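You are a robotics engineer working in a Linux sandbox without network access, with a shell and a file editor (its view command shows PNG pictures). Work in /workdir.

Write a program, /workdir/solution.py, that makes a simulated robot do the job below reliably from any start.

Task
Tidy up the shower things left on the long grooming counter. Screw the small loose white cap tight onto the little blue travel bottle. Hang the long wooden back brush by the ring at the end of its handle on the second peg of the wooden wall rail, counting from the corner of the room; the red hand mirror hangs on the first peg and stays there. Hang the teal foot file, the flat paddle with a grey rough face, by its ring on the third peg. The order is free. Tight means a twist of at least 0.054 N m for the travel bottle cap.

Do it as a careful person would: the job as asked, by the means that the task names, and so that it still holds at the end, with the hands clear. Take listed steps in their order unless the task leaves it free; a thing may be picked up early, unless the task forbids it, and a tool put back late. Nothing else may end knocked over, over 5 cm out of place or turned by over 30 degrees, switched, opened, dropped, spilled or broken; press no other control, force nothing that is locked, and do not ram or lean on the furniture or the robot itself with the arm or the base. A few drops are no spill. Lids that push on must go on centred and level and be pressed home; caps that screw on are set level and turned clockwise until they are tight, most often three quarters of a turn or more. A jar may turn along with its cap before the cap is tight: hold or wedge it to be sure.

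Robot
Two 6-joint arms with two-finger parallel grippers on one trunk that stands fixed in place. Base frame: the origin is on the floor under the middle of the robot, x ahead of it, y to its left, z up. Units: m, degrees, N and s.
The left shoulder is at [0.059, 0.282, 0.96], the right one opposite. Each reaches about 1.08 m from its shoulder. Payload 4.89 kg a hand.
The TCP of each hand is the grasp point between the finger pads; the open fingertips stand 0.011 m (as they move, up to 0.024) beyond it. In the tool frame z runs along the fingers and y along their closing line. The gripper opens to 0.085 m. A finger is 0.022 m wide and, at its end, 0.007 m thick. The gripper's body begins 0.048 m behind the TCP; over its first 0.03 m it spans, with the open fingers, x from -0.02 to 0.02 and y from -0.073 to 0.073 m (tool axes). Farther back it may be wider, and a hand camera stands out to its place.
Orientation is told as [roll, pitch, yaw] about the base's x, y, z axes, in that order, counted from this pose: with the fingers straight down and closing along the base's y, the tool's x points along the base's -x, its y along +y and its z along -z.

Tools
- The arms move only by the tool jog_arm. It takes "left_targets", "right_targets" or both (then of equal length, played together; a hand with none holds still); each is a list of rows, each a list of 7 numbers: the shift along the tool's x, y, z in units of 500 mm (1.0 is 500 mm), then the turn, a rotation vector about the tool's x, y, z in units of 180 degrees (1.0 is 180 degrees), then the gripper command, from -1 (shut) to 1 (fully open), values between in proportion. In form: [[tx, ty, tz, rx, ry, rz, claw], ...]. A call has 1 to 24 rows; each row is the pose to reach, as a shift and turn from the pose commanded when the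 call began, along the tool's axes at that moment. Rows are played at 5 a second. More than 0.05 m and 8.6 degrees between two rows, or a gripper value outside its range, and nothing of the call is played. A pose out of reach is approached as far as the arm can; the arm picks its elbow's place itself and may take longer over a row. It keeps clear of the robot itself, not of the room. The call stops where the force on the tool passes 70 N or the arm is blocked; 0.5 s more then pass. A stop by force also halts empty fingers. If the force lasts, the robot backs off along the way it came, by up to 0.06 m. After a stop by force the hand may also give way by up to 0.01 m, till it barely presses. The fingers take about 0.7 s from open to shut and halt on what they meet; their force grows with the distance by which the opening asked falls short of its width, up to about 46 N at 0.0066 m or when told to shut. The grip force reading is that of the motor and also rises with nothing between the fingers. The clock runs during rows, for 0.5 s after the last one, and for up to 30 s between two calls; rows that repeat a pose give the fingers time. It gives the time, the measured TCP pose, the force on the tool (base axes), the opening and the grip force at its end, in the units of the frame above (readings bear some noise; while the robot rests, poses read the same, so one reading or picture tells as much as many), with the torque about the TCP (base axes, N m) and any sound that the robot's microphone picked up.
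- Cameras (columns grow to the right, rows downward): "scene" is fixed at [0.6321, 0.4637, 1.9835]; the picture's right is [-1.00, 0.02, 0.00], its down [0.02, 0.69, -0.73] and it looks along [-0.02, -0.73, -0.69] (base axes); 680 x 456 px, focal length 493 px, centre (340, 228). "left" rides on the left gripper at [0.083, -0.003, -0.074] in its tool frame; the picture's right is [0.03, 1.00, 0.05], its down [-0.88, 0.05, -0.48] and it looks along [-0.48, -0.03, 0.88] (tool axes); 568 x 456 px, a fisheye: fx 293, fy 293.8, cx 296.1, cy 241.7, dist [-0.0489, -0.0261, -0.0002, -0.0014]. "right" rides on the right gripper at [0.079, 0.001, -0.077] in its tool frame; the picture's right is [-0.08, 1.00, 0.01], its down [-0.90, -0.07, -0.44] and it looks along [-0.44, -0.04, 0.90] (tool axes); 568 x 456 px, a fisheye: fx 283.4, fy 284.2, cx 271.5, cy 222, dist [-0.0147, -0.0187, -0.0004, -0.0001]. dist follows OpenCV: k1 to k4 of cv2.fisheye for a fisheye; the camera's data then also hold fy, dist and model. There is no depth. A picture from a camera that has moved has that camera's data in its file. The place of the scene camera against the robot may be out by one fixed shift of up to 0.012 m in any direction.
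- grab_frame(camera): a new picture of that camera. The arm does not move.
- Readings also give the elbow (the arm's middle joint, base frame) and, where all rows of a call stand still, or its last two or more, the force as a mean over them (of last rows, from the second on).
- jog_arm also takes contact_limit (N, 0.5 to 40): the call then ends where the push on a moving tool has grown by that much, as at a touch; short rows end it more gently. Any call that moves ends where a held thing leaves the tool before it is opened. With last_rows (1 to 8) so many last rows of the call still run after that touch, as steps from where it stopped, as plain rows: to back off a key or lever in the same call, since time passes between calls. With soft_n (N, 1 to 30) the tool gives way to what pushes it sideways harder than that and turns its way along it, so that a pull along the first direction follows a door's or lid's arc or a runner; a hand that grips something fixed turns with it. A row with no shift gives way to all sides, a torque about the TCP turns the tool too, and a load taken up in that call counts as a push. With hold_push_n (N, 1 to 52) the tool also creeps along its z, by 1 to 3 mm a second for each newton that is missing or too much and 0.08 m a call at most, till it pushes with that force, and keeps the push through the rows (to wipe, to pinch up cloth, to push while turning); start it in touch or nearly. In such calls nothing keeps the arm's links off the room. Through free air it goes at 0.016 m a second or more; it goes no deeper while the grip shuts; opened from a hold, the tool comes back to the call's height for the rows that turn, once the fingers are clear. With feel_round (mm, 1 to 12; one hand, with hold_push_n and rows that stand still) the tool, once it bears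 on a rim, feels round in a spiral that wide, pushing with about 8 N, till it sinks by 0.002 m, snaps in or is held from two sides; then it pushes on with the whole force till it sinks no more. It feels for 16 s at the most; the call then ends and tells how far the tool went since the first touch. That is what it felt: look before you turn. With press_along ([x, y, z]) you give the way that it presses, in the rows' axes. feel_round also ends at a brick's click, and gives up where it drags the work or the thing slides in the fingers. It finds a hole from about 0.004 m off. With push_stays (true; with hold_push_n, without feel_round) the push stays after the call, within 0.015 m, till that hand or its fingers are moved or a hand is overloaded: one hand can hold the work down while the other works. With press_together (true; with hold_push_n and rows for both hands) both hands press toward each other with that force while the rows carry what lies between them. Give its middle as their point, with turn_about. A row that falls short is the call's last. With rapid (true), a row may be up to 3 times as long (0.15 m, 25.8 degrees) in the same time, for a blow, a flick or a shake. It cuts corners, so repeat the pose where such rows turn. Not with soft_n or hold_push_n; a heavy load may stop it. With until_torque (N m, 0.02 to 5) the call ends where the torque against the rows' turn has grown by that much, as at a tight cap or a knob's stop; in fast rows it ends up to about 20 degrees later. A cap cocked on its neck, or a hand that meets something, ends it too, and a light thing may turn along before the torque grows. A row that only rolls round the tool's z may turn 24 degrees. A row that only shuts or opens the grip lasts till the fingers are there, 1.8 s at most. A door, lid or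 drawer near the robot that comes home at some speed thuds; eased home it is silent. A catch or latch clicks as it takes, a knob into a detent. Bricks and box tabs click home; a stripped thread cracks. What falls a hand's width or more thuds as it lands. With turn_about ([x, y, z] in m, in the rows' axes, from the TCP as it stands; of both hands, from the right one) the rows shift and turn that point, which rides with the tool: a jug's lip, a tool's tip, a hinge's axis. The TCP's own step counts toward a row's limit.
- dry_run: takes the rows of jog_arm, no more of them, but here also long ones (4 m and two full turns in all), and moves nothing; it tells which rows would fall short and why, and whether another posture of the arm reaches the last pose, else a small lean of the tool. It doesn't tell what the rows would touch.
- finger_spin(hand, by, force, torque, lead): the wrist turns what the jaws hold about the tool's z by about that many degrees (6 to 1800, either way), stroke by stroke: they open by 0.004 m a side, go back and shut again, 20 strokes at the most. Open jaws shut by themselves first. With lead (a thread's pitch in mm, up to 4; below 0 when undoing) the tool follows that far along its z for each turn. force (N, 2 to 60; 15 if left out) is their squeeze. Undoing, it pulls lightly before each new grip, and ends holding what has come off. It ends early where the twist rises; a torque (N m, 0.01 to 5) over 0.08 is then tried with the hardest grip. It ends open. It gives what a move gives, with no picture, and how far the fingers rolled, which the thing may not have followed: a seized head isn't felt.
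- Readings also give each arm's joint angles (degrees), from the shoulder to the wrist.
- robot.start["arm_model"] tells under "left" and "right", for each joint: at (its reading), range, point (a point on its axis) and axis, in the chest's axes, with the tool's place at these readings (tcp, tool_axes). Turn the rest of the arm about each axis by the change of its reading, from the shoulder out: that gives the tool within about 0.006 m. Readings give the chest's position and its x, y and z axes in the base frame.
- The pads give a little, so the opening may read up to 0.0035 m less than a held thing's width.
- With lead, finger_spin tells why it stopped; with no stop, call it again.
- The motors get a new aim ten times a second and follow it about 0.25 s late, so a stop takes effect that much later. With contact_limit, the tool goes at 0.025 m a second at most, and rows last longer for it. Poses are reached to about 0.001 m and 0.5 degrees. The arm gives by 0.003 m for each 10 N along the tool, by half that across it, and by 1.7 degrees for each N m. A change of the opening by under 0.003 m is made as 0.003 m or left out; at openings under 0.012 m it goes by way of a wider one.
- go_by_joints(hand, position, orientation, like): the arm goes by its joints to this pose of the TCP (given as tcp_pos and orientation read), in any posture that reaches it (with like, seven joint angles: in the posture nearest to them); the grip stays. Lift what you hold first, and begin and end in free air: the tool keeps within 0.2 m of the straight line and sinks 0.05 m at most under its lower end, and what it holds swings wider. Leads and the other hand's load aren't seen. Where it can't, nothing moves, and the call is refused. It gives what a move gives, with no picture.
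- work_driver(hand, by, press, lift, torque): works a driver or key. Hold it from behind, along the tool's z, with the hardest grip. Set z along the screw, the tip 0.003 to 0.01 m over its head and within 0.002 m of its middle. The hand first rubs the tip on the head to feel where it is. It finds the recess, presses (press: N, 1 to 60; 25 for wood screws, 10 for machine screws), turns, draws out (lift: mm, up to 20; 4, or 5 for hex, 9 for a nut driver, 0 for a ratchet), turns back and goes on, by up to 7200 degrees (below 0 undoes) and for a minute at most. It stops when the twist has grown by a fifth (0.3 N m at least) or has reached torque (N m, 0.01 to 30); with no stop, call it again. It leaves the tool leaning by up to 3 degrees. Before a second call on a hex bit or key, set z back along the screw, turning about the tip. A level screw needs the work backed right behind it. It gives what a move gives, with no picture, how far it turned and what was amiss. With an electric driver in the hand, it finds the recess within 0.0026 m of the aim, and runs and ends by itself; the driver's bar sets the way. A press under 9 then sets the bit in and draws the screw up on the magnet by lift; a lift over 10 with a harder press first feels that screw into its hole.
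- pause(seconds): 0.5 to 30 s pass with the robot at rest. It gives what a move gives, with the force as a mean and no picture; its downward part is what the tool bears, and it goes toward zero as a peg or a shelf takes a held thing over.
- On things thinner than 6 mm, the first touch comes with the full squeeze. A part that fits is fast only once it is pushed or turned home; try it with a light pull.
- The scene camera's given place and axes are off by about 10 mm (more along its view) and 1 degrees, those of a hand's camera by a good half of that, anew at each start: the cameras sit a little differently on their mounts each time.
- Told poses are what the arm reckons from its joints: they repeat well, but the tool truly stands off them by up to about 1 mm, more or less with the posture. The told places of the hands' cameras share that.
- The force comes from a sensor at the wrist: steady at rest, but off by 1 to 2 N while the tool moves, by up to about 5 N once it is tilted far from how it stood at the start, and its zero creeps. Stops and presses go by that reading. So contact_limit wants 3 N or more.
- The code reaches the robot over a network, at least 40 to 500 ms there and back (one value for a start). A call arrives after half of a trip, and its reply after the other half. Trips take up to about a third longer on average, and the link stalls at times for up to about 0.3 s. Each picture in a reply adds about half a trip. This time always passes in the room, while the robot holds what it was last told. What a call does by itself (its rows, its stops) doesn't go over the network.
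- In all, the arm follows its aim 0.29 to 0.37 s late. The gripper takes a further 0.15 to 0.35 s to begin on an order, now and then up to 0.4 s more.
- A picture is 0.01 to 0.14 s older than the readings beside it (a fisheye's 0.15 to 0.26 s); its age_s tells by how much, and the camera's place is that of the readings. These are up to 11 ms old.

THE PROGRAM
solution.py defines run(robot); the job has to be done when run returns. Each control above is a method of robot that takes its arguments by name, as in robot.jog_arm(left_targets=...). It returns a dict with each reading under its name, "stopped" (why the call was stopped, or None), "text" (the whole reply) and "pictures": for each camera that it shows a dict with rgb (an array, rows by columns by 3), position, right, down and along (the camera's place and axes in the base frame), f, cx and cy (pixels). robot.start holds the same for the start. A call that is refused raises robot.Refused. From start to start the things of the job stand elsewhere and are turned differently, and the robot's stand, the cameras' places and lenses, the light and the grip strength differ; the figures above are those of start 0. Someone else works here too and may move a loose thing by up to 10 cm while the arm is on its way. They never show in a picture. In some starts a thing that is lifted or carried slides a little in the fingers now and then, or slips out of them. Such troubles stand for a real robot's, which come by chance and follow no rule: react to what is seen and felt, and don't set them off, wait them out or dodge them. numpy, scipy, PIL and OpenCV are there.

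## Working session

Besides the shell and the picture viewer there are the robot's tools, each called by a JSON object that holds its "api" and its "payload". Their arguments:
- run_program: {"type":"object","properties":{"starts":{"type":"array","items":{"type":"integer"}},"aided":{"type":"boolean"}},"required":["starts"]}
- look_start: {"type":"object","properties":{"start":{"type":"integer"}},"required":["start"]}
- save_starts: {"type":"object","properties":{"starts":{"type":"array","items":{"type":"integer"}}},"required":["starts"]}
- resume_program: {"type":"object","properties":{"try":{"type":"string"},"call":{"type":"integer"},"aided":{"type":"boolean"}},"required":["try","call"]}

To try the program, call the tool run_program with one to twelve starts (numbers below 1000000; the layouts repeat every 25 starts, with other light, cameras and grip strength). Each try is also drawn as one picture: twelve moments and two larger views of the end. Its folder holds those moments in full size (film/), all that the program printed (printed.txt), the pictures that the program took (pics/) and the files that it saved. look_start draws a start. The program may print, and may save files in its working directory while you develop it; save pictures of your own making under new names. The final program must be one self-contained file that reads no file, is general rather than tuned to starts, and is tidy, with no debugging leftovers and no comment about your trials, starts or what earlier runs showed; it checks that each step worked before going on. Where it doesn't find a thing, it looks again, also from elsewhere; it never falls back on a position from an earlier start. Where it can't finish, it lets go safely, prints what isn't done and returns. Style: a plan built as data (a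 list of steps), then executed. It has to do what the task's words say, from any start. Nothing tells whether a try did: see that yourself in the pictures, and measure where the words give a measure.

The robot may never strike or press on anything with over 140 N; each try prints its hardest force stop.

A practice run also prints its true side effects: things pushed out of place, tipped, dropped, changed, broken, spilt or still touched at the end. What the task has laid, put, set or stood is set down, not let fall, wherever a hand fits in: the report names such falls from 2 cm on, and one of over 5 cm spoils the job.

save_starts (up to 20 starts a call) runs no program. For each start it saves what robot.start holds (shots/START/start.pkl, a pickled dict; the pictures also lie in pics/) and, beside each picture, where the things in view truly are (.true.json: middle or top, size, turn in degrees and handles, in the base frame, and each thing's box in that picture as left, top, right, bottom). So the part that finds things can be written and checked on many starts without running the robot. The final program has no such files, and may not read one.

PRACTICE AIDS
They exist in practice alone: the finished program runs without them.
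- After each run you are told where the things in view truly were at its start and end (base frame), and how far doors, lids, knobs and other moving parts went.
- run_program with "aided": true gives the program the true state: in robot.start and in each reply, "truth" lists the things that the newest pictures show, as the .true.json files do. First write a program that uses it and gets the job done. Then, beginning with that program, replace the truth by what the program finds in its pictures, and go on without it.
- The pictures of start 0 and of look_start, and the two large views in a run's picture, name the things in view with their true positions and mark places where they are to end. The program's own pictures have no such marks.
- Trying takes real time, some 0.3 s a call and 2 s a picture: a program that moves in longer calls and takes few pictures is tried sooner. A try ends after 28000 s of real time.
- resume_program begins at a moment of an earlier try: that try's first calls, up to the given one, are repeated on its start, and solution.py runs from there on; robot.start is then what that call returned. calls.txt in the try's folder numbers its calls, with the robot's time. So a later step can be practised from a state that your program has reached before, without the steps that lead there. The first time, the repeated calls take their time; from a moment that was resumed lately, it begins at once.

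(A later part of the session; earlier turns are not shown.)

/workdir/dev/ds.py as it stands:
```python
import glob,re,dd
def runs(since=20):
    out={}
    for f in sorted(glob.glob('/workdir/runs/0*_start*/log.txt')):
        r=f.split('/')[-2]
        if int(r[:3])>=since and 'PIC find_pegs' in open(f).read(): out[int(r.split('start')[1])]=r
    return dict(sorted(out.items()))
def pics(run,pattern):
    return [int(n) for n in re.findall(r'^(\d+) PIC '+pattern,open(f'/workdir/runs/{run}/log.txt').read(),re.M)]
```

```bash
cd /workdir/dev; cat p4_shapes.py; cat t50.py
```

```text
RING_OUTER, RING_INNER, HANDLE_THICKNESS = 0.018, 0.0115, 0.009
CAP_RADIUS, CAP_INNER, CAP_HEIGHT = 0.0104, 0.0083, 0.013
BOTTLE_RADIUS, BOTTLE_SHOULDER, BOTTLE_NECK, BOTTLE_HEIGHT = 0.015, 0.059, 0.071, 0.081
PEG_LENGTH, PEG_RADIUS, BALL_RADIUS = 0.063, 0.004, 0.0062


def spokes(count):
    return np.array([heading(angle) for angle in np.arange(count) * 360 / count])


def handle_outline(eye, half_width, neck, head):
    """Outline of a flat thing with a ring at the origin and, toward -x, an oval head of the given half sizes."""
    outer, inner, oval = spokes(48), spokes(24), spokes(36)
    outer, oval = outer[outer[:, 0] > -0.75], oval[oval[:, 0] < 0.9]
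    sides = np.repeat([-Y, Y], 24, axis=0)
    points = np.vstack([outer * RING_OUTER, inner * RING_INNER,
                        np.tile(np.outer(np.linspace(0.022, neck - 0.006, 24), -X), (2, 1)) + sides * half_width,
                        np.sign(oval) * np.abs(oval) ** 0.72 * (*head, 0) - X * (neck + head[0])])
    outward = np.vstack([outer, -inner, sides, unit(np.sign(oval) * np.abs(oval) ** 1.28 / (*head, 1))])
    side_seen = np.sum((eye - points) * outward, axis=1) > 0
    points[:, 2] = np.where(side_seen, -1, 1) * np.sign(eye[2]) * HANDLE_THICKNESS / 2
    return points, outward


def turned_outline(eye, profile):
    """Outline of a round, upright thing with the given (radius, height) profile, as seen from above."""
    levels = np.vstack([np.linspace(a, b, 2 + int((b[1] - a[1]) / 0.003))[:-1]
                        for a, b in zip(profile, profile[1:])] + [profile[-1]])
    outward = np.tile(spokes(60), (len(levels), 1))
    radius, height = np.repeat(levels, 60, axis=0).T
    points = outward * radius[:, None] + UP * height[:, None]
    drop = eye[2] - levels[:, 1]
    cast = (points - eye)[:, :2] / (eye[2] - height)[:, None]
    clear = np.linalg.norm(cast[:, None] * drop[:, None] + eye[:2], axis=2) - levels[:, 0]
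    keep = clear.min(axis=1) > -1e-5
    return points[keep], outward[keep]


def cap_top_outline(_eye):
    return spokes(48) * CAP_RADIUS + UP * CAP_HEIGHT, spokes(48)


def cap_rim_outline(_eye):
    around = spokes(32)
    return np.vstack([around * CAP_RADIUS, around * CAP_INNER]) + UP * CAP_HEIGHT, np.vstack([around, -around])


def lying_cap_outline(eye):
    """The lit part of the wall of a cap that lies with its axis along x."""
    facing = np.degrees(np.arctan2(-eye[1], eye[2] - CAP_RADIUS))
    around = np.array([turn(X, facing + angle)[:, 2] for angle in (-90, 90, *range(-55, 56, 10))])
    along = np.outer(np.linspace(-0.4, 0.4, 8), X * CAP_HEIGHT)
    points = [side * CAP_RADIUS + along for side in around[:2]]
    points += [around[2:] * CAP_RADIUS + end * CAP_HEIGHT / 2 for end in (X, -X)]
    return np.vstack(points) + UP * CAP_RADIUS, np.repeat([*around[:2], X, -X], (8, 8, 12, 12), axis=0)


def bottle_outline(eye, top=((0.0062, BOTTLE_NECK), (0.0062, BOTTLE_HEIGHT))):
    """Shoulder and neck only, since the label makes poor edges."""
    points, outward = turned_outline(
        eye, [(BOTTLE_RADIUS, 0.05), (BOTTLE_RADIUS, BOTTLE_SHOULDER), (0.009, BOTTLE_NECK), *top])
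    keep = points[:, 2] > BOTTLE_SHOULDER - 0.001
    return points[keep], outward[keep]


def capped_outline(eye):
    """The bottle's shoulder, up to the near rim of its cap."""
    rim = BOTTLE_NECK + 0.001
    points, outward = bottle_outline(eye, ((CAP_RADIUS, rim), (CAP_RADIUS, rim + CAP_HEIGHT)))
    keep, near = points[:, 2] < rim, spokes(48)[spokes(48) @ heading(bearing(eye)) > 0.3]
    return np.vstack([points[keep], near * CAP_RADIUS + UP * rim]), np.vstack([outward[keep], -near])


def lying_bottle_outline(eye):
    """The two ends, beyond the label, of a bottle that lies with its middle over the origin and its foot toward x."""
    facing = np.degrees(np.arctan2(-eye[1], eye[2] - BOTTLE_RADIUS))
    around = np.array([turn(X, facing + angle)[:, 2] for angle in (-90, 90, *range(-77, 78, 14))])
    levels = np.append((0.004, 0.006), np.linspace(0.055, BOTTLE_HEIGHT - 0.001, 14))
    radii = np.interp(levels, (BOTTLE_SHOULDER, BOTTLE_NECK, BOTTLE_NECK + 1e-4), (BOTTLE_RADIUS, 0.009, 0.0062))
    points = [np.outer(radii, side) - np.outer(levels, X) for side in around[:2]]
    points.append(around[2:] * BOTTLE_RADIUS * np.sign(BOTTLE_HEIGHT / 2 - eye[0]) - X * 0.002)
    return np.vstack(points) + (BOTTLE_HEIGHT / 2, 0, BOTTLE_RADIUS), np.repeat([*around[:2], X], (16, 16, 12), axis=0)


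def peg_outline(eye):
    """Outline of a peg with its ball at the origin and its shaft toward -y."""
    around = spokes(48) @ frame((0, 0, 0), eye, Y)[:3, :3].T
    around = around[around @ unit(Y - unit(eye) * unit(eye)[1]) > -0.6]
    sides = np.repeat(unit([np.cross(eye, Y), np.cross(Y, eye)]), 7, axis=0)
    shaft = np.tile(np.outer(np.linspace(0.014, PEG_LENGTH - 0.012, 7), -Y), (2, 1))
    return np.vstack([around * BALL_RADIUS, shaft + sides * PEG_RADIUS]), np.vstack([around, sides])


@dataclass(frozen=True)
class Shape:
    """What a thing looks like and how it is gripped.

    hue weighs the tones so that the thing stands out by about contrast, and tint is its redness and blueness against
    the counter. circle gives the radius and height of a round part by which it is sought. A long thing's length, its
    neck and the place to grasp it are counted from the middle of its ring.
    """
    name: str
    outline: object
    hue: tuple
    contrast: float
    tint: tuple = None
    circle: tuple = None
    least_score: float = 0.0
    inset: float = 0.0025
    length: float = 0.0
    neck: float = 0.0
    grasp: float = 0.0
    width: float = 0.0185
    round: bool = False
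    thin_walled: bool = False

    @property
    def opening(self):
        return max(self.width + 0.016, 0.036)

    def has_tint(self, against_counter):
        return np.linalg.norm(against_counter[..., 1:] - self.tint, axis=-1) < max(0.3, 0.65 * np.hypot(*self.tint))


BRUSH = Shape("back brush", lambda eye: handle_outline(eye, 0.0098, 0.211, (0.053, 0.030)), (0.1, -1, -1), 0.08,
              tint=(0.01, -0.22), circle=(RING_OUTER, HANDLE_THICKNESS), least_score=0.27, length=0.317, neck=0.211,
              grasp=0.08)
FILE = Shape("foot file", lambda eye: handle_outline(eye, 0.008, 0.086, (0.048, 0.021)), (0, -1, 0), 0.2,
             tint=(-0.57, 0.22), circle=(RING_OUTER, HANDLE_THICKNESS), least_score=0.48, length=0.182, neck=0.086,
             grasp=0.06)
CAP = Shape("cap", cap_top_outline, (0.6, -1, 1), 0.15, tint=(-0.15, 0.18), circle=(CAP_RADIUS, CAP_HEIGHT),
            least_score=0.6, width=2 * CAP_RADIUS, round=True)
LYING_CAP = replace(CAP, outline=lying_cap_outline, circle=(0.0085, 0.015), round=False)
UPTURNED_CAP = replace(CAP, outline=cap_rim_outline, hue=(0.3, -0.7, 0.7), contrast=0.05, least_score=0.45, inset=0.001)
BOTTLE = Shape("bottle", bottle_outline, (-0.3, 0, 1), 0.35, tint=(-0.55, 0.7), circle=(BOTTLE_RADIUS, BOTTLE_SHOULDER),
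               least_score=0.3, width=2 * BOTTLE_RADIUS, round=True, thin_walled=True)
CAPPED_BOTTLE = replace(BOTTLE, outline=capped_outline)
LYING_BOTTLE = replace(BOTTLE, outline=lying_bottle_outline, circle=(BOTTLE_RADIUS, BOTTLE_RADIUS), least_score=0.26,
                       round=False)
ON_COUNTER = BRUSH, FILE, CAP, LYING_CAP, UPTURNED_CAP, BOTTLE, CAPPED_BOTTLE, LYING_BOTTLE
PEG = Shape("peg", peg_outline, (-0.3, 1, -1), 0.25)


@dataclass
class Sighting:
    """Where a thing is, its size against its model, and the share of its outline that was found."""
    shape: Shape
    place: np.ndarray
    size: float = 1.0
    support: float = 0.0

    @property
    def point(self):
        return self.place[:3, 3]

    @property
    def squeeze(self):
        """The opening to ask for in order to hold the thing."""
        return self.shape.width * self.size - 0.004 if self.shape.thin_walled else 0.0


def traced(view, sighting):
    """The model's outline points, with their pixels and outward directions in a picture."""
    points, outward = sighting.shape.outline(carry(np.linalg.inv(sighting.place), view.eye) / sighting.size)
    pixels, beyond = view.project(carry(sighting.place, [points * sighting.size + outward * d for d in (0, 1e-4)]))
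    return points, pixels, unit(beyond - pixels)


def edges_near(view, shape, pixels, normals, reach):
    """For each outline pixel the best edge within reach along its normal, its strength, and whether it is in view."""
    steps = np.arange(-reach - 2, reach + 2.1, 0.5)
    rgb, seen = view.read(pixels[:, None] + normals[:, None] * steps[:, None])
    tones = ndimage.gaussian_filter1d(tones_of(rgb), 1, axis=1)
    fall = tones[:, 1:-5] - tones[:, 5:-1]
    slope = fall @ shape.hue if shape.hue else np.linalg.norm(fall * (0.6, 1, 1), axis=2)
    crest = (slope[:, 1:-1] >= slope[:, :-2]) & (slope[:, 1:-1] >= slope[:, 2:])
    merit = np.tanh(slope[:, 1:-1] / (2 * shape.contrast)) * crest
    rows, best = np.arange(len(pixels)), np.argmax(merit * (1 - 0.5 * (steps[4:-4] / reach) ** 2), axis=1)
    across = rgb[rows[:, None], best[:, None] + np.arange(9)]
    share = np.sum((across - across[:, -1:]) * (across[:, :1] - across[:, -1:]), axis=2)
    between = (np.clip(share / (share[:, :1] + 1e-6), 0, 1).sum(axis=1) - 4.5) / 2
    found = pixels + normals * (steps[best + 4] + np.clip(between, -0.8, 0.8))[:, None]
    return found, np.clip(3 * merit[rows, best] - 0.4, 0, 1), seen[:, len(steps) // 2]


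def fit(views, guess, freedom, reaches=(6, 3, 2)):
    """Lays the model's outline on the pictures' edges.

    freedom holds how far the guess may be out: three shifts and three turns in its own axes, and its size.
    """
    def moved(change):
        shift, spin, growth = np.split(change[:7] * freedom, [3, 6])
        return Sighting(guess.shape, guess.place @ pose(shift, Rotation.from_rotvec(np.radians(spin)).as_matrix()),
                        guess.size * (1 + growth[0]))

    def misses(change):
        now = moved(change)
        return np.concatenate([np.sum((view.project(carry(now.place, points * now.size)) - found) * normals, axis=1)
                               for view, (points, _, normals), (found, _, _) in zip(views, traces, edges)]
                              ) + 0.15 * change[7]

    change = np.zeros(8)
    for reach in reaches:
        traces = [traced(view, moved(change)) for view in views]
        edges = [edges_near(view, guess.shape, *trace[1:], reach) for view, trace in zip(views, traces)]
        seen = np.concatenate([edge[2] for edge in edges])
        weight = np.concatenate([edge[1] for edge in edges]) * seen
        change = least_squares(lambda c: np.append(weight * tempered(misses(c)[:, None] / (0.3 * reach)), c),
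                               change, ftol=1e-3, max_nfev=12).x
    result = moved(change)
    result.support = np.sum(weight * (np.abs(misses(change)) < 1.3)) / max(seen.sum(), 0.6 * len(seen))
    return result


def best_fit(views, guesses, freedom):
    """The best of the fits that begin at the guesses; a very good one ends the search."""
    best = replace(guesses[0], support=0.0)
    for guess in guesses:
        best = max(best, fit(views, guess, freedom, (8, 4, 2, 2)), key=lambda found: found.support)
        if best.support > 0.85:
            break
    return best


def outer_edges(shape, length, hue=None, contrast=0.06):
    """A long thing's outer edges up to a length from its ring; without a hue, before any background."""
    def outline(eye):
        points, outward = shape.outline(eye)
        outer = (np.hypot(points[:, 0], points[:, 1]) > RING_INNER + 0.001) & (points[:, 0] > -length)
        return points[outer], outward[outer]

    return replace(shape, outline=outline, hue=hue, contrast=contrast)


def between_fingers(shape):
    """The bottle's shape for use before the black gripper."""
    return replace(shape, hue=(0.1, -0.3, 0.8), contrast=0.15)


def circles_on(views, shape, points, cell):
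    """The likeliest places on a lattice for the shape's round part."""
    radius, height = shape.circle
    span = np.arange(-int(radius / cell) - 3, int(radius / cell) + 4) * cell
    offsets = np.array(np.meshgrid(span, span))
    distance = np.hypot(*offsets) + 1e-9
    band = np.exp(-((distance - radius) / (0.7 * cell)) ** 2)
    score, count = 0, 0
    for view in views:
        tones, seen = view.sample(points + UP * height)
        seen &= unit(view.eye - points)[..., 2] > 0.5
        slopes = np.array(np.gradient(smooth(tones @ shape.hue, 0.7))[::-1])
        alike = shape.has_tint(tones - np.median(tones[seen], axis=0))
        slopes *= (seen & alike) / np.hypot(np.hypot(*slopes), shape.contrast / 2)
        score -= sum(cv2.filter2D(slope, -1, offset / distance * band) for slope, offset in zip(slopes, offsets))
        count += seen
    score /= band.sum() * np.maximum(count, 0.6 * len(views))
    peaks = (score == ndimage.maximum_filter(score, 9)) & (score > max(0.15, 0.5 * score.max()))
    return points[peaks][np.argsort(-score[peaks])[:10]]


def salience(views, sighting, yaws=(0,)):
    """How clearly, from -1 to 1, the inside of the outline stands out, with the thing turned by each yaw."""
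    places = [yawed(sighting.place, yaw) for yaw in yaws]
    shape, score, count, total = sighting.shape, 0, 0, 0
    for view in views:
        points, outward = shape.outline(carry(np.linalg.inv(sighting.place), view.eye))
        (inside, seen), (outside, also) = (
            view.sample([carry(place, points * sighting.size + outward * by) for place in places])
            for by in (-shape.inset, 0.004))
        clear = np.tanh((inside - outside) @ shape.hue / shape.contrast) * shape.has_tint(inside - outside)
        score += np.sum(clear * (seen & also), axis=1)
        count += np.sum(seen & also, axis=1)
        total += len(points)
    return score / np.maximum(count, 0.6 * total)


def fit_on_counter(views, guess):
    lying = not guess.shape.round
    return fit(views, guess, (0.01, 0.01, 0, 0, 0, 8 * lying, 0 if guess.shape is LYING_BOTTLE else 0.02))


def candidates(views, shape, room):
    """Fits of a shape at its likeliest places on the counter."""
    for spot in circles_on(views, shape, lattice(room, *COUNTER, 0.002), 0.002):
        places = [pose(spot)]
        if shape.length:
            ring = pose(spot + UP * HANDLE_THICKNESS / 2)
            places = [yawed(ring, np.argmax(salience(views, Sighting(shape, ring), range(360))))]
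        elif shape is LYING_CAP:
            places = [pose(spot, turn(UP, yaw)) for yaw in range(0, 180, 20)]
        elif shape is LYING_BOTTLE:
            places = [pose(spot, turn(UP, yaw)) @ pose(X * by) for yaw in range(0, 360, 5) for by in (-0.033, 0.018)]
        guesses = [(salience(views, Sighting(shape, place))[0], place) for place in places]
        for clear, place in sorted(guesses, key=lambda guess: -guess[0])[:9]:
            if clear > 0.5 * shape.least_score:
                yield fit_on_counter(views, Sighting(shape, place))


def find_on_counter(views, name, room, last=None):
    """The best sighting of a thing on the counter, or None; given its last sighting, only one near to that."""
    def merit(found):
        margin = found.support * salience(views, found)[0] - found.shape.least_score
        moved = np.linalg.norm(found.point - last.point) if last else 0
        if margin < 0 or abs(found.size - 1) > 0.15 or moved > 0.14 + found.shape.length / 2:
            return 0
        return margin + 0.3 * bool(last and moved < 0.012 and np.allclose(found.place[:, 2], last.place[:, 2]))

    sightings = [found for shape in ON_COUNTER if shape.name == name for found in candidates(views, shape, room)]
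    if last:
        sightings.append(fit_on_counter(views, last))
    return max(filter(merit, sightings), key=merit, default=None)


def silhouette(view, earlier, shape):
    """A copy of a picture that is light only where the shape's tint has come since an earlier one from that pose."""
    now, then = (tones_of(smooth(picture.rgb, 1)) for picture in (view, earlier))
    then += np.median((now - then)[view.open], axis=0)
    change = np.min([np.linalg.norm((now - np.roll(then, shift, (0, 1))) * (0.2, 1, 1), axis=2)
                     for shift in itertools.product(range(-2, 3), repeat=2)], axis=0)
    tinted = (now - np.median(now[view.open], axis=0))[..., 1:] @ shape.tint > 0.3 * np.dot(shape.tint, shape.tint)
    fresh = ndimage.binary_closing(ndimage.binary_opening((smooth(change, 1) > 0.07) & tinted), iterations=3)
    result = copy.copy(view)
    result.rgb = np.dstack([12 * smooth(ndimage.binary_fill_holes(fresh), 1)] * 3)
    return result


def hull_places(silhouettes, shape, room):
    """The likeliest poses of a long thing in the space that its silhouettes have in common."""
    cell = 0.005
    points = np.array([lattice(shifted(room, UP * z), (0, 0.6), (0, 0.8), cell) for z in np.arange(0, 0.13, cell)])
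    inside, count = 0, 0.5
    for view in silhouettes:
        rgb, seen = view.read(view.project(points.reshape(-1, points.shape[2], 3)))
        inside, count = inside + seen * rgb[..., 0] / 12, count + seen
    hull = np.reshape(inside / count, points.shape[:3]).T ** 2
    edge, outward = shape.outline(UP)
    within, around = ((edge + outward * by)[::3] * (1, 1, 0) for by in (-0.005, 0.015))

    def cover(place, ring):
        return ndimage.map_coordinates(hull, carry(place, ring).T / cell, order=1).mean()

    cells, places, distinct = np.argwhere(hull > 0.45) * cell, [], []
    for head, other in np.random.default_rng(0).choice(cells, (8000, 2)) if len(cells) else ():
        if np.linalg.norm((other - head)[:2]) > 0.05:
            along = unit(other - head)
            places.append(frame(head + along * (shape.length - 0.05), UP - along * along[2], along))
    for place in sorted(places, key=lambda place: 0.5 * cover(place, around) - cover(place, within)):
        if len(distinct) < 12 and all(np.any(np.greater(gap(place, other), (0.02, 6))) for other in distinct):
            distinct.append(place)
    return [room @ place for place in distinct]


def find_fallen(views, earlier, shape, room):
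    """The sighting of a long thing that has come to lie in any way since the earlier pictures, or None."""
    def settled(place):
        guess = Sighting(outer_edges(shape, shape.length, (1, 0, 0), 0.2), place)
        rough = fit(silhouettes, guess, (0.02, 0.02, 0.02, 20, 8, 8, 0), (16, 8, 4))
        rough.shape = outer_edges(shape, shape.length, contrast=0.1)
        return fit(views, rough, (0.005, 0.005, 0.005, 10, 3, 3, 0), (6, 4, 2))

    silhouettes = [silhouette(view, before, shape) for view, before in zip(views, earlier)]
    best = Sighting(shape, room)
    for place in hull_places(silhouettes, shape, room):
        best = max(best, settled(place), key=lambda found: found.support)
    for roll in (0, 45, -45, 90, 0):
        best = max(best, settled(best.place @ pose(axes=turn(X, roll))), key=lambda found: found.support)
    face_up = best.place @ pose(axes=turn(X, 180 * (best.place[2, 2] < 0)))
    return replace(best, shape=shape, place=face_up) if best.support > 0.6 else None


def find_in_hand(view, held):
    """The sighting of a long thing's end that stands out of the fingers; held is how it last lay in the tool's axes."""
    changes = sorted(itertools.product(range(-20, 9), range(-4, 5)), key=lambda change: np.hypot(*change))
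    places = [pose(axes=turn(Y, 5 * sag)) @ shifted(held.place, X * 0.003 * slide) for slide, sag in changes]
    guesses = [Sighting(outer_edges(held.shape, place[0, 3] - 0.005), view.tool @ place, held.size)
               for place in places if place[0, 3] > 0.023]
    return best_fit([view], guesses, (0.01, 0.003, 0.005, 1, 2, 2, 0))


def hollowness(view, face):
    """How uneven the light is on the cap's face that lies in the x-y plane of a pose."""
    tones, _ = view.sample(carry(face, np.linspace(0.2, 0.85, 6)[:, None, None] * spokes(24) * CAP_RADIUS))
    return np.std(tones[..., LIGHT])


def find_rail(view, room):
    """The middle of the rail in the room frame: a band across the wall that is redder and darker than the wall."""
    points = lattice(frame((0, 0.015, 0), -Y, X), (0.0, 0.75), (0.25, 0.75), 0.005)
    tones, seen = view.sample(carry(room, points))
    wood = tones[..., RED] - 0.3 * tones[..., LIGHT]
    band = ndimage.uniform_filter(np.clip(wood - np.median(wood[seen]), -0.1, 0.25) * seen, (10, 80), mode="constant")
    score = band - np.maximum(np.roll(band, 13, axis=0), np.roll(band, -13, axis=0))
    if score.max() < 0.1:
        raise Setback("the rail is not to be seen")
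    return points[peak_of(score)]


def find_pegs(views, room, rail):
    """The two pegs after the red mirror's, by their numbers, as poses of their balls with y out of the wall."""
    cell = 0.0025
    xs, ys, zs = rail[0] + np.array([-0.26, 0.26]), (-0.03, 0.13), rail[2] + np.arange(-0.04, 0.04, cell)
    points = np.array([lattice(shifted(room, UP * z), xs, ys, cell) for z in zs])
    brass, red, count = 1, 1, 0
    for view in views:
        tones, seen = view.sample(points.reshape(-1, points.shape[2], 3))
        wood, _ = view.sample(lattice(room @ frame(rail, -Y, X), (-0.1, 0.1), (-0.015, 0.015), cell))
        tones -= np.median(wood, (0, 1))
        pink = tones[..., RED] + tones[..., BLUE]
        brass = brass * np.where(seen, np.clip(tones @ PEG.hue / 0.8, 0, 1) * (pink < 0.15), 1)
        red = red * np.where(seen, np.clip(pink / 0.4, 0, 1), 1)
        count = count + seen
    brass, red = (np.reshape(layer * (count > 1), points.shape[:3]) for layer in (brass, red))
    red = ndimage.uniform_filter(red, (12, 3, 5))
    if red.max() < 0.4:
        raise Setback("the red mirror is not to be seen")
    mirror = points[peak_of(red)]
    rods = ndimage.uniform_filter(brass, (3, 27, 3), mode="constant")
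    peaks = (rods == ndimage.maximum_filter(rods, (len(zs) * 2, 130, 41))) & (rods > 0.15)
    pegs = []
    for middle in sorted(points[peaks], key=lambda point: -point @ room[:3, 0]):
        if (mirror - middle) @ room[:3, 0] > 0.05:
            found = max((fit(views, Sighting(PEG, pose(middle, room[:3, :3]) @ pose(Y * out)),
                             (0.01, 0.01, 0.01, 2, 0, 2, 0.03)) for out in np.arange(0.027, 0.053, 0.005)),
                        key=lambda sighting: sighting.support)
            pegs += [found.point] * bool(found.support > 0.65)
    steps = np.diff(np.array([mirror] + pegs[:2]) @ room[:3, :3], axis=0)
    if len(pegs) < 2 or np.ptp(steps[:, 0]) > 0.03 or np.any(np.abs(steps[1, 1:]) > (0.009, 0.003)):
        raise Setback("the pegs beside the mirror are not to be seen")
    return {number: frame(ball, UP, pegs[0] - pegs[1]) for number, ball in enumerate(pegs[:2], 2)}


def hangs_on(view, peg):
    """Whether the two edges of a handle run down the wall under the peg."""
    tones, seen = view.sample(lattice(peg @ frame(-Y * 0.03, -Y, X), (-0.035, 0.035), (-0.085, -0.05), 0.001))
    steps = np.mean((tones[:, 4:] - tones[:, :-4]) * seen[:, 2:-2, None], axis=0)
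    edges = np.linalg.norm(steps * (0.6, 1, 1), axis=1)
    return any(np.minimum(edges[width:], edges[:-width]).max() > 0.06 for width in range(11, 24))
# margins of the counter finders over all recorded starts (first survey) and of hangs_on
import ds,dd,numpy as np,sol,sys,re
from sol import *
from multiprocessing import Pool
np.set_printoptions(precision=2,suppress=True,linewidth=200)
def one(it):
    s,run=it; row=[s]
    last=dd.lp(run,ds.pics(run,'find_pegs')[0]); room=last['room']
    vs=[]
    for n in ds.pics(run,'calibrate')[-4:]:
        d=dd.lp(run,n); v=View(d['pic'],last['mount'],d['tool']); v.d=d; vs.append(v)
    for name,key in (('back brush','back brush'),('foot file','foot file'),('cap','bottle cap'),('bottle','shampoo bottle')):
        t=dd.truth_of(vs,key) or dd.truth_of([dd.view(run,n) for n in ds.pics(run,'.*inspect_cap>follow')[:1]],key)
        right,wrong=-1,-1
        for sh in ON_COUNTER:
            if sh.name==name:
                for f in candidates(vs,sh,room):
                    m=f.support*salience(vs,f)[0]-sh.least_score; c=carry(f.place,-X*(sh.length/2-0.018)*(sh.length>0))
                    near=t and np.linalg.norm((c-t['centre'])[:2])<0.012
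                    if abs(f.size-1)>0.15: continue
                    if near and sh in (BRUSH,FILE,CAP,BOTTLE): right=max(right,m)
                    else: wrong=max(wrong,m)
        row+=[right,right-wrong]
    return row
R=np.array(Pool(2).map(one,ds.runs().items()))
for j,n in enumerate('brush d file d cap d bottle d'.split(),1):
    o=np.argsort(R[:,j]); print(n,'med %.2f'%np.median(R[:,j]),R[o[:6],j],R[o[:6],0].astype(int))
```

```bash
cd /workdir/dev; cat p5_arm.py; sed -n 1,380p p6_job.py
```

```text
KEEP_OUT = {
    "counter and what lies on it": [(-0.04, 0.0, -1.0), (1.0, 3.0, 0.085)],
    "wall": [(-0.06, -0.3, -1.0), (1.0, 0.0, 2.0)],
    "rail": [(0.05, 0.0, 0.42), (0.52, 0.09, 0.53)],
    "mirror": [(0.37, 0.0, 0.25), (0.52, 0.075, 0.42)],
    BRUSH.name: [(0.27, 0.0, 0.14), (0.38, 0.085, 0.42)],
    FILE.name: [(0.18, 0.0, 0.27), (0.27, 0.07, 0.42)],
    "appliances and wall cabinets": [(0.44, 0.0, 0.0), (1.0, 3.0, 2.0)],
    "jugs and tall bottles": [(0.17, 0.82, 0.0), (1.0, 3.0, 0.22)],
}


class Arm:
    """One arm with its readings and its ways of moving."""

    def __init__(self, robot, readings, side):
        self.robot, self.readings, self.side = robot, readings, side
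        self.chain = Chain(robot.start, side)
        self.shoulder = self.chain.root @ self.chain.flip
        self.opening = self.read("width")

    def read(self, name):
        return self.readings[f"{self.side}_{name}"]

    @property
    def tool(self):
        axes = Rotation.from_euler("xyz", self.read("orientation"), degrees=True).as_matrix()
        return pose(self.read("tcp_pos"), axes @ FINGERS_DOWN)

    @property
    def joints(self):
        return np.delete(self.read("joint angles"), 2)

    def posture(self, tool):
        return self.chain.inverse(tool, np.sign(self.joints[4]))

    def reaches(self, *tools):
        """Whether the poses leave the elbow bent, the hand clear of the forearm and the roll short of its stops."""
        postures = [self.posture(tool) for tool in tools]
        return all(joints is not None and joints[2] > 14 and abs(joints[4]) < 151 and abs(joints[5]) < 171
                   and np.abs(joints - postures[0]).max() < 90 for joints in postures)

    def within_reach(self, tool):
        """The pose, drawn toward the shoulder and turned about the vertical as far as is needed to reach it."""
        inward = heading(bearing(self.shoulder - tool[:3, 3]))
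        for back, yaw in sorted(itertools.product(range(40), range(-8, 9)), key=lambda change: np.hypot(*change)):
            near = yawed(shifted(tool, inward * 0.005 * back), 3 * yaw)
            if self.reaches(near):
                return near
        raise Setback(f"a place is out of the {self.side} hand's reach")

    def play(self, poses, **options):
        """Goes through the poses; tells whether a limit on contact or torque ended the move."""
        goal = poses[-1]
        poses = [between for leg in zip([self.tool] + poses, poses) for between in line(*leg, 0.045, 8.2)]
        while poses:
            start = self.tool
            steps = np.linalg.inv(start) @ list(itertools.takewhile(lambda p: gap(start, p)[1] < 150, poses[:24]))
            rows = [[*step[:3, 3] / 0.5, *Rotation.from_matrix(step[:3, :3]).as_rotvec() / np.pi,
                     min(self.opening / 0.0425 - 1, 1)] for step in steps]
            self.readings.update(self.robot.jog_arm(**{f"{self.side}_targets": np.array(rows).tolist()}, **options))
            stopped = self.readings["stopped"]
            if stopped and ("asked" in stopped or "feel_round" in options):
                return True
            if stopped or "out of reach" in self.readings["text"]:
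                raise Setback(stopped or f"the {self.side} hand fell short of {goal[:3, 3].round(2)}")
            poses = poses[len(steps):]
        return False

    def move(self, goal, step=0.04, angle=7.5, **options):
        return self.play(line(self.tool, goal, step, angle), **options)

    def grip(self, opening):
        self.opening = opening
        self.play([self.tool])

    def postures_to(self, joints, count):
        start = self.posture(self.tool)
        return np.linspace(self.joints if start is None else start, joints, count)

    def swing(self, joints, step=0.04, angle=7.5):
        """Turns all joints evenly to the given angles."""
        fine = [self.chain.forward(between) for between in self.postures_to(joints, 300)]
        poses = fine[:1]
        for now, after in zip(fine, fine[1:]):
            if np.any(np.greater(gap(poses[-1], after), (step, angle))):
                poses.append(now)
        self.play(poses[1:] + fine[-1:])

    def change_posture(self, joints):
        tool = self.chain.forward(joints)
        angles = Rotation.from_matrix(tool[:3, :3] @ FINGERS_DOWN).as_euler("xyz", degrees=True)
        self.readings.update(self.robot.go_by_joints(hand=self.side, like=np.insert(joints, 2, 0).tolist(),
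                                                     position=tool[:3, 3].tolist(), orientation=angles.tolist()))
        if np.abs(self.joints - joints).max() > 10:
            raise Setback(f"the {self.side} arm did not take its posture")

    def clearances(self, joints, room, load=()):
        """The room between each box to keep out of and each part of the arm, or point of a load in the tool's axes."""
        _, elbow, wrist, centre, across, z, x = self.chain.bones(joints)
        tcp = centre + self.chain.hand * z
        balls = [(elbow, 0.07), (elbow + 0.138 * across, 0.07), ((elbow + wrist) / 2, 0.045), (wrist, 0.06),
                 (wrist + self.chain.offset * across, 0.06), (centre, 0.06), (tcp - 0.09 * z, 0.06),
                 (tcp - 0.1 * z + 0.07 * x, 0.035), (tcp, 0.02)]
        balls += [(carry(frame(tcp, z, x), point), 0.03) for point in load]
        points = carry(np.linalg.inv(room), [point for point, _ in balls])[:, None]
        low, high = np.swapaxes(list(KEEP_OUT.values()), 0, 1)
        beyond = np.maximum(low - points, points - high)
        distance = np.linalg.norm(np.maximum(beyond, 0), axis=2) + np.minimum(beyond.max(axis=2), 0)
        return distance - [[radius] for _, radius in balls]

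    def has_room(self, tool, room, absent=()):
        """Whether the arm reaches the pose and keeps out of the boxes there; the hand may go down to the counter."""
        if not self.reaches(tool):
            return False
        rooms = self.clearances(self.posture(tool), room)[:, [name not in absent for name in KEEP_OUT]]
        return rooms[:6, 0].min() > -0.02 and rooms[:, 1:].min() > 0.005

    def way_is_clear(self, goal, room, load):
        """Whether a swing to the pose keeps out of the boxes, or at least goes no deeper than its ends lie."""
        rooms = np.array([self.clearances(joints, room, load)
                          for joints in self.postures_to(self.posture(goal), 25)])
        return np.all(rooms > np.minimum(np.minimum(rooms[0], rooms[-1]), 0) - 0.012)
HOVER = 0.125
CARRY = 0.145
ROLL_STOP = -165
PITCH = 0.0027
TIGHT = 0.054
ASIDES = (0.0, 0.0, 0.0), (0.02, 0.02, 0.01), (-0.01, 0.03, 0.03), (0.02, -0.01, 0.02), (-0.02, 0.0, 0.04)
SURVEYS = {
    "front": (((0.03, 0.28, 0.30), 180, 0, -20), ((0.14, 0.58, 0.30), 90, 0, -15),
              ((0.0, 0.60, 0.32), 190, 0, 12), ((0.12, 0.32, 0.30), 270, 15, 15)),
    "back": (((0.10, 0.40, 0.26), -45, 50), ((0.10, 0.20, 0.30), -70, 36), ((0.22, 0.19, 0.24), -55, 38),
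             ((0.33, 0.22, 0.30), -75, 32), ((0.28, 0.42, 0.30), -60, 42), ((0.2, 0.62, 0.30), 0, 30)),
}


def looking_down(eye, yaw, lean=0, side=0):
    axes = turn(UP, yaw) @ turn(Y, -lean) @ turn(X, side + 180)
    return pose(eye - axes @ EYE, axes)


def looking_at_wall(eye, yaw, tilt):
    axes = turn(UP, yaw) @ turn(X, tilt) @ frame(eye, -Y, UP)[:3, :3] @ turn(UP, 20)
    return pose(eye - axes @ EYE, axes)


def above(point, height, yaw):
    return frame(point + UP * height, -UP, heading(yaw))


def clear_of(tool, bottle):
    """Whether a hand that is down at the counter has room beside the bottle, if one was sighted."""
    if bottle is None:
        return True
    x, y, z = carry(np.linalg.inv(tool), np.linspace(bottle.point, bottle.point + UP * BOTTLE_HEIGHT, 5)).T
    return np.all((np.abs(y) > 0.066) | np.where(z > -0.07, np.abs(x) > 0.036, np.abs(x - 0.022) > 0.095))


def on_corner(tool, height):
    """A leaning hand, raised or lowered till its fingertips' lower corner is at the height."""
    return shifted(tool, UP * (height - carry(tool, [(-0.011, 0, FINGERTIPS), (0.011, 0, FINGERTIPS)])[:, 2].min()))


def ring_on(peg, depth, yaw, tilt, slant):
    """The pose of a ring at a depth behind the peg's ball, turned so that the arm can hold it there."""
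    return peg @ pose(-Y * depth, turn(Y, slant) @ turn(UP, yaw) @ turn(X, tilt)) @ frame((0, 0, 0), Y, UP)


@dataclass
class Load:
    """A thing in the right hand: its pose in the tool's axes, and the tool's pose and width when it was taken."""
    held: Sighting
    taken_at: np.ndarray
    width: float

    @property
    def ends(self):
        return carry(self.held.place, [(0, 0, 0), (-self.held.shape.length, 0, 0)])


class Job:
    """What is known of the room so far, and the steps that can be done in it."""

    def __init__(self, robot):
        self.robot, self.readings = robot, dict(robot.start)
        self.right, self.left = Arm(robot, self.readings, "right"), Arm(robot, self.readings, "left")
        self.room = self.calibration = self.pegs = self.load = self.bottle_home = self.bottle = self.left_rest = None
        self.overview, self.first_pictures, self.retry = {}, [], 0
        self.moved, self.unhung, self.blocked = set(), {BRUSH.name, FILE.name}, []

    def in_turn(self, *choices):
        """The choices, with another one first at each new try of a step."""
        return np.roll(choices, -self.retry, axis=0)

    # Looking

    def rest(self, seconds=0.5):
        self.readings.update(self.robot.pause(seconds=seconds))

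    def look(self):
        self.rest()
        picture = self.robot.grab_frame(camera="right")["pictures"]["right"]
        return View(picture, self.calibration.mount if self.calibration else np.zeros(6), self.right.tool)

    def look_from(self, tool):
        """A picture from the pose, or from as much nearer to the counter's clear middle as the hand needs."""
        inward = (self.hub(0)[:3, 3] - tool[:3, 3]) * (1, 1, 0)
        for share in np.linspace(0, 1, 21):
            near = self.right.within_reach(shifted(tool, inward * share))
            if self.right.has_room(near, self.room):
                break
        self.travel(near)
        return self.look()

    def survey(self, part="front"):
        """Pictures of a part of the counter; they are kept till something is moved or goes amiss."""
        if part not in self.overview:
            self.right.opening = 0.085
            self.overview[part] = [self.look_from(self.room @ looking_down(eye + self.in_turn(*ASIDES)[0], *angles))
                                   for eye, *angles in SURVEYS[part]]
        return self.overview[part]

    def seek(self, shape):
        """A thing's sighting, or None; a long one that may have fallen is also sought by what has changed."""
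        found = find_on_counter(self.survey(), shape.name, self.room)
        if shape.length and shape.name in self.moved and self.first_pictures and not (found and found.support > 0.8):
            views = [self.look_from(view.tool) for view in self.first_pictures]
            self.overview["back"] = views[len(SURVEYS["front"]):]
            found = find_fallen(views, self.first_pictures, shape, self.room) or found
        return found or find_on_counter(self.survey("back"), shape.name, self.room)

    def find(self, shape):
        found = self.seek(shape)
        if found is None:
            raise Setback(f"the {shape.name} is not to be seen")
        return found

    def find_again(self, thing, view):
        found = find_on_counter([view], thing.shape.name, self.room, thing)
        if found is None:
            raise Setback(f"the {thing.shape.name} is not where it was")
        return found

    def follow(self, thing, hover):
        """Looks at a thing from the pose that hover gives for it, till it is where it was last seen."""
        if not self.load:
            self.right.opening = thing.shape.opening
        for _ in range(3):
            last, thing = thing, self.find_again(thing, self.look_from(hover(thing)))
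            if np.all(np.less(gap(last.place, thing.place), (0.012, 5))):
                return thing
        raise Setback(f"the {thing.shape.name} does not stay in its place")

    def confirm(self, thing):
        """A last look, from close by, at a thing that is about to be taken."""
        found = fit([self.look()], thing, (0.003, 0.003, 0, 0, 0, not thing.shape.round, 0.02), (10, 4, 2))
        if found.support < 0.35 or gap(found.place, thing.place)[0] > 0.006:
            raise Setback(f"the {thing.shape.name} is not where it was")

    def bare_spot(self, near, radius, suits, length=0.0):
        """The nearest point that suits and has so much room round it, or nearly, over a length along the counter."""
        points, free = bare_spots(self.survey(), self.room)
        free = ndimage.minimum_filter1d(free, 1 + int(length / np.linalg.norm(points[1, 0] - points[0, 0])), axis=0)
        points, free = points[free > 0.4 * radius], free[free > 0.4 * radius]
        for spot in points[np.argsort(np.linalg.norm(points - near, axis=1) + 100 * np.maximum(radius - free, 0))]:
            if suits(spot):
                return spot
        raise Setback("there is no bare place on the counter")

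    # Moving

    def hub(self, yaw, height=0.2):
        """A pose over the clear middle of the counter's front; a long load is centred there."""
        middle = -self.load.ends[:, 0].mean() if self.load else 0
        return self.room @ above(np.array([0.12, 0.45, 0.0]) + heading(yaw) * middle, height, yaw)

    def over(self, point, height, roll):
        """The right hand's pose, fingers down over a point, with its last joint at the given angle."""
        swing = np.degrees(np.arcsin(self.right.chain.offset / np.linalg.norm((point - self.right.shoulder)[:2])))
        return above(point, height, bearing(point - self.right.shoulder) - swing - roll + 180)

    def has_room(self, *tools):
        return all(self.right.has_room(tool, self.room, self.unhung) for tool in tools) and self.right.reaches(*tools)

    def travel(self, goal, arm=None):
        """Swings a hand through free air to a pose, or as near to it as the arm reaches."""
        arm = arm or self.right
        goal, load = arm.within_reach(goal), self.load.ends if arm is self.right and self.load else ()
        yaw = bearing(arm.tool[:3, 1] @ self.room[:3, :3]) + 90
        for stop in [self.left_rest] if arm is self.left else [self.hub(yaw), self.hub(-90, 0.24), self.hub(-90, 0.3)]:
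            if not arm.way_is_clear(goal, self.room, load):
                self._swing(arm, arm.within_reach(stop), load)
        self._swing(arm, goal, load)

    def _swing(self, arm, goal, load):
        if not arm.way_is_clear(goal, self.room, load):
            raise Setback(f"the {arm.side} arm has no clear way")
        arm.swing(arm.posture(goal), 0.025 if self.load else 0.04)

    def glide(self, by, **options):
        """Shifts the right hand as straight as its reach allows."""
        way = [self.right.tool]
        for step in line(way[0], shifted(way[0], by), 0.012):
            way.append(self.right.within_reach(pose(step[:3, 3], way[-1][:3, :3])))
        return self.right.play(way[1:], **options)

    def rise(self, height):
        missing = self.room[2, 3] + height - self.right.tool[2, 3]
        if missing > 0.005:
            self.glide(UP * missing)

    def take(self, thing, grasp, in_view=True):
        """Comes down on a thing, and checks that the fingers shut on its width."""
        self.right.opening = thing.shape.opening
        self.travel(shifted(grasp, UP * 0.1))
        self.right.move(self.right.within_reach(shifted(grasp, UP * 0.05)), 0.02)
        if in_view:
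            self.confirm(thing)
        if self.right.move(grasp, 0.004, contact_limit=5) and gap(self.right.tool, grasp)[0] > 0.0045:
            raise Setback(f"the fingers met something beside the {thing.shape.name}")
        self.right.grip(thing.squeeze)
        if abs(self.right.read("width") - thing.shape.width) > 0.005:
            raise Setback(f"the fingers missed the {thing.shape.name}")
        held = np.linalg.inv(self.right.tool) @ thing.place
        slope = np.degrees(np.arctan2(held[2, 0], held[0, 0]))
        held = pose(held[:3, 3] * (1, 0, 1), turn(Y, -slope) @ turn(X, 180))
        self.load, self.overview = Load(replace(thing, place=held), grasp, self.right.read("width")), {}
        self.moved.add(thing.shape.name)

    def check_load(self):
        if abs(self.right.read("width") - self.load.width) > 0.002:
            raise Setback(f"the {self.load.held.shape.name} has slipped")

    def set_down(self, at):
        """Lowers the load till the counter bears it, with the tool near the given pose, and lets go."""
        self.right.move(shifted(at, UP * 0.016), 0.005, contact_limit=5)
        self.right.move(shifted(at, -UP * 0.002), 0.002, contact_limit=3)
        self.let_go()
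        self.rise(CARRY)

    def let_go(self):
        self.load = None
        self.right.grip(max(self.right.read("width") + 0.016, 0.036))

    def recover(self):
        """Lets go of everything safely and brings the hands into free air."""
        tool, self.overview = np.linalg.inv(self.room) @ self.right.tool, {}
        if self.load and self.right.read("width") < self.right.opening + 0.0015 or not self.load:
            self.let_go()
        elif self.bottle and self.right.move(shifted(self.right.tool, UP * 0.012), 0.0008, contact_limit=5):
            self.let_go()
        if tool[1, 3] < 0.16 and tool[2, 3] > 0.25:
            self.right.move(self.right.within_reach(self.right.tool @ pose(-UP * 0.1)), 0.01)
        if not self.load or self.load.held.shape.name != BOTTLE.name:
            self.rise(CARRY)
        self.release_bottle()
        if self.load:
            if self.load.held.shape.name != BOTTLE.name:
                self.travel(shifted(self.load.taken_at, UP * 0.1))
            self.set_down(self.load.taken_at)

    # Getting to know the room

    def park_left(self):
        """Turns the left wrist over, so that the hand can come in level, and leaves it out of the way."""
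        self.left.opening = 0.05
        if self.left.joints[4] > 0:
            self.left.swing(np.array([-30, -20, 95, 75, 90, 0]))
            self.left.swing(np.array([-30, -20, 95, -5, 25, 0]))
        self.left.change_posture(np.array([-30, -20, 95, -25, -25, 0]))
        self.left_rest = self.left.tool

    def find_counter(self):
        views = [self.look()]
        tool = self.right.tool
        self.right.move(shifted(tool, (0, 0.15, 0) if tool[1, 3] < -0.17 else (0.04, -0.17, -0.02)))
        views.append(self.look())
        self.room = find_room(views, counter_height(*views), np.arange(-60, 61, 1.5))

    def calibrate(self):
        calibration = Calibration(self.room)
        for view in self.survey():
            calibration.add(view)
        calibration.solve()
        self.calibration, self.room[2, 3] = calibration, calibration.height

    def feel_height(self, spot):
        self.right.move(self.over(spot, FINGERTIPS + 0.035, 0), 0.02)
        if (not self.right.move(self.over(spot, FINGERTIPS + 0.008, 0), 0.004, contact_limit=4)
                and not self.right.move(self.over(spot, FINGERTIPS - 0.012, 0), 0.001, contact_limit=3)):
            raise Setback("the counter was not felt")
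        height = self.right.tool[2, 3] - FINGERTIPS
        self.rise(FINGERTIPS + 0.035)
        return height

    def touch_counter(self):
        """Feels the counter's height at two places with the shut fingertips, which also settles the camera's place."""
        bottle = self.find_bottle().point
        spot = self.bare_spot(self.hub(0)[:3, 3], 0.055, lambda point: np.linalg.norm(point - bottle) > 0.13)
        self.right.opening = 0.0
        view = self.look_from(self.over(spot, CARRY, 0))
        heights = [self.feel_height(spot + self.room[:3, 0] * by) for by in (0.025, -0.025)]
        height = np.mean(heights)
        self.rise(CARRY)
        if np.ptp(heights) > 0.002 or abs(height - self.room[2, 3]) > 0.01:
            raise Setback("the counter was felt at another height than it was seen")
        self.calibration.height, self.calibration.doubt, self.room[2, 3] = height, 0.0001, height
        self.calibration.add(view)
        self.calibration.solve()

    def picture_counter(self):
        self.first_pictures = [view for part in SURVEYS for view in self.survey(part)]

    def find_pegs(self):
        self.right.opening, aside = 0.03, self.in_turn(*ASIDES)[0]
        views = [self.look_from(self.room @ looking_at_wall(aside + (0.0, 0.33, 0.52), 56, 10))]
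        rail = find_rail(views[0], self.room)
        for offset, yaw, tilt in (((-0.155, 0.2, 0.06), 45, 15), ((0.0, 0.21, 0.02), 40, 5)):
            views.append(self.look_from(self.room @ looking_at_wall(rail + offset + aside / 2, yaw, tilt)))
        self.pegs = find_pegs(views, self.room, rail)

    # Long things

    def handle_grasp(self, thing, bottle):
        """For a long thing that lies in the open, a grasp to hang it by, down to the counter; else None."""
        from_ring = thing.shape.grasp
        inward, _, height = carry(np.linalg.inv(self.room) @ thing.place, -X * from_ring)
        if inward > 0.265 or height > 0.018 or abs(thing.place[2, 0]) > 0.12:
            return None
        for twist, more in itertools.product((0, 5, -5), (0, -0.01, 0.012, -0.02)):
            spot = carry(thing.place, -X * (from_ring + more))
            tips = above(spot, self.room[2, 3] - spot[2] + 0.0003 * (1 + abs(twist)), bearing(thing.place[:3, 0]))
            grasp = tips @ pose(axes=turn(X, twist)) @ pose(-UP * FINGERTIPS)
            if clear_of(grasp, bottle) and self.has_room(grasp, shifted(grasp, UP * 0.035)):
                return grasp
        return None

    def cross_grasp(self, place, from_ring, twist, lean, half):
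        """A grasp across a handle, as deep as the counter allows, and how far it reaches past the handle's middle."""
        along = place[:3, 0]
        tips = frame(carry(place, -X * from_ring), along * along[2] - UP, along)
        tips = tips @ pose(axes=turn(X, twist) @ turn(UP, half) @ turn(Y, lean))
        corners = carry(tips, list(itertools.product((-0.011, 0.011), (-0.025, 0.025), [0])))
        depth = min((self.room[2, 3] + 0.0015 - corners[:, 2].min()) / tips[2, 2], 0.007)
        return tips @ pose(UP * (depth - FINGERTIPS)), depth + 0.011 * abs(np.tan(np.radians(lean)))

    def any_hold(self, thing, bottle):
        """The arguments of the most upright cross grasp that has room, and bare counter under its fingers; or None."""
        points, free = bare_spots(self.survey() + self.survey("back"), self.room)
        roll = np.degrees(np.arctan(thing.place[2, 1] / thing.place[2, 2]))

        def crowding(from_ring):
            across = unit(np.cross(UP, thing.place[:3, 0])) * 0.022
            feet = carry(thing.place, -X * from_ring) + np.array([across, -across])
            return sum(max(0.016 - free[peak_of(-np.linalg.norm(points - foot, axis=2))], 0) for foot in feet)

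        def cost(hold):
            from_ring, twist, lean, _ = hold
            return places[from_ring] + abs(twist) + 0.4 * abs(lean) + abs((roll - twist + 45) % 90 - 45)

        places = {from_ring: 2500 * crowding(from_ring) - 100 * from_ring
                  for from_ring in np.arange(thing.shape.neck - 0.016, 0.03, -0.012)
                  if all(np.linalg.norm(carry(thing.place, -X * from_ring) - point) > 0.007 for point in self.blocked)}
        for hold in sorted(itertools.product(places, range(-45, 46, 5), range(-36, 49, 12), (0, 180)), key=cost):
            grasp, depth = self.cross_grasp(thing.place, *hold)
            if depth > 0.0005 and clear_of(grasp, bottle) and self.has_room(grasp, shifted(grasp, UP * 0.1)):
                return hold
        return None

    def bring_into_the_open(self, thing, bottle):
        """Takes a long thing wherever its handle can be reached and lays it along the bare front of the counter."""
        def laid_at(spot):
            along = self.room[:3, 1] * np.sign(thing.place[:3, 0] @ self.room[:3, 1])
            ring = spot + along * thing.shape.length / 2 + UP * HANDLE_THICKNESS / 2
            return replace(thing, place=frame(ring, UP, along))

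        hold = self.any_hold(thing, bottle)
        if hold is None:
            self.drag_by_head(thing, bottle)
            return
        from_ring, _, lean, half = hold
        grasp = self.cross_grasp(thing.place, *hold)[0]
        laid = laid_at(self.bare_spot(self.hub(0)[:3, 3], 0.032, length=thing.shape.length,
                                      suits=lambda spot: self.handle_grasp(laid_at(spot), None) is not None))
        if abs(grasp[:3, 1] @ thing.place[:3, 2]) > 0.7:
            thing = replace(thing, shape=replace(thing.shape, width=HANDLE_THICKNESS))
        self.blocked.append(carry(thing.place, -X * from_ring))
        self.take(thing, grasp, in_view=False)
        self.blocked.clear()
        self.rise(CARRY)
        middle = carry(self.right.tool, self.load.ends).mean(axis=0)
        if self.glide(carry(self.room, (0.14, 0.42, 0.15)) - middle, contact_limit=6):
            raise Setback(f"the {thing.shape.name} met something on its way")
        to = self.cross_grasp(laid.place, from_ring, 0, lean, half)[0]
        self.travel(shifted(to, UP * 0.13))
        self.set_down(self.right.within_reach(to))

    def drag_by_head(self, thing, bottle):
        """Presses the shut fingertips on a long thing's head and draws it toward the clear middle of the counter."""
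        self.blocked.clear()
        head = carry(thing.place, -X * (thing.shape.length - 0.04)) + UP * 0.012
        toward = bearing(self.hub(0)[:3, 3] - head)
```

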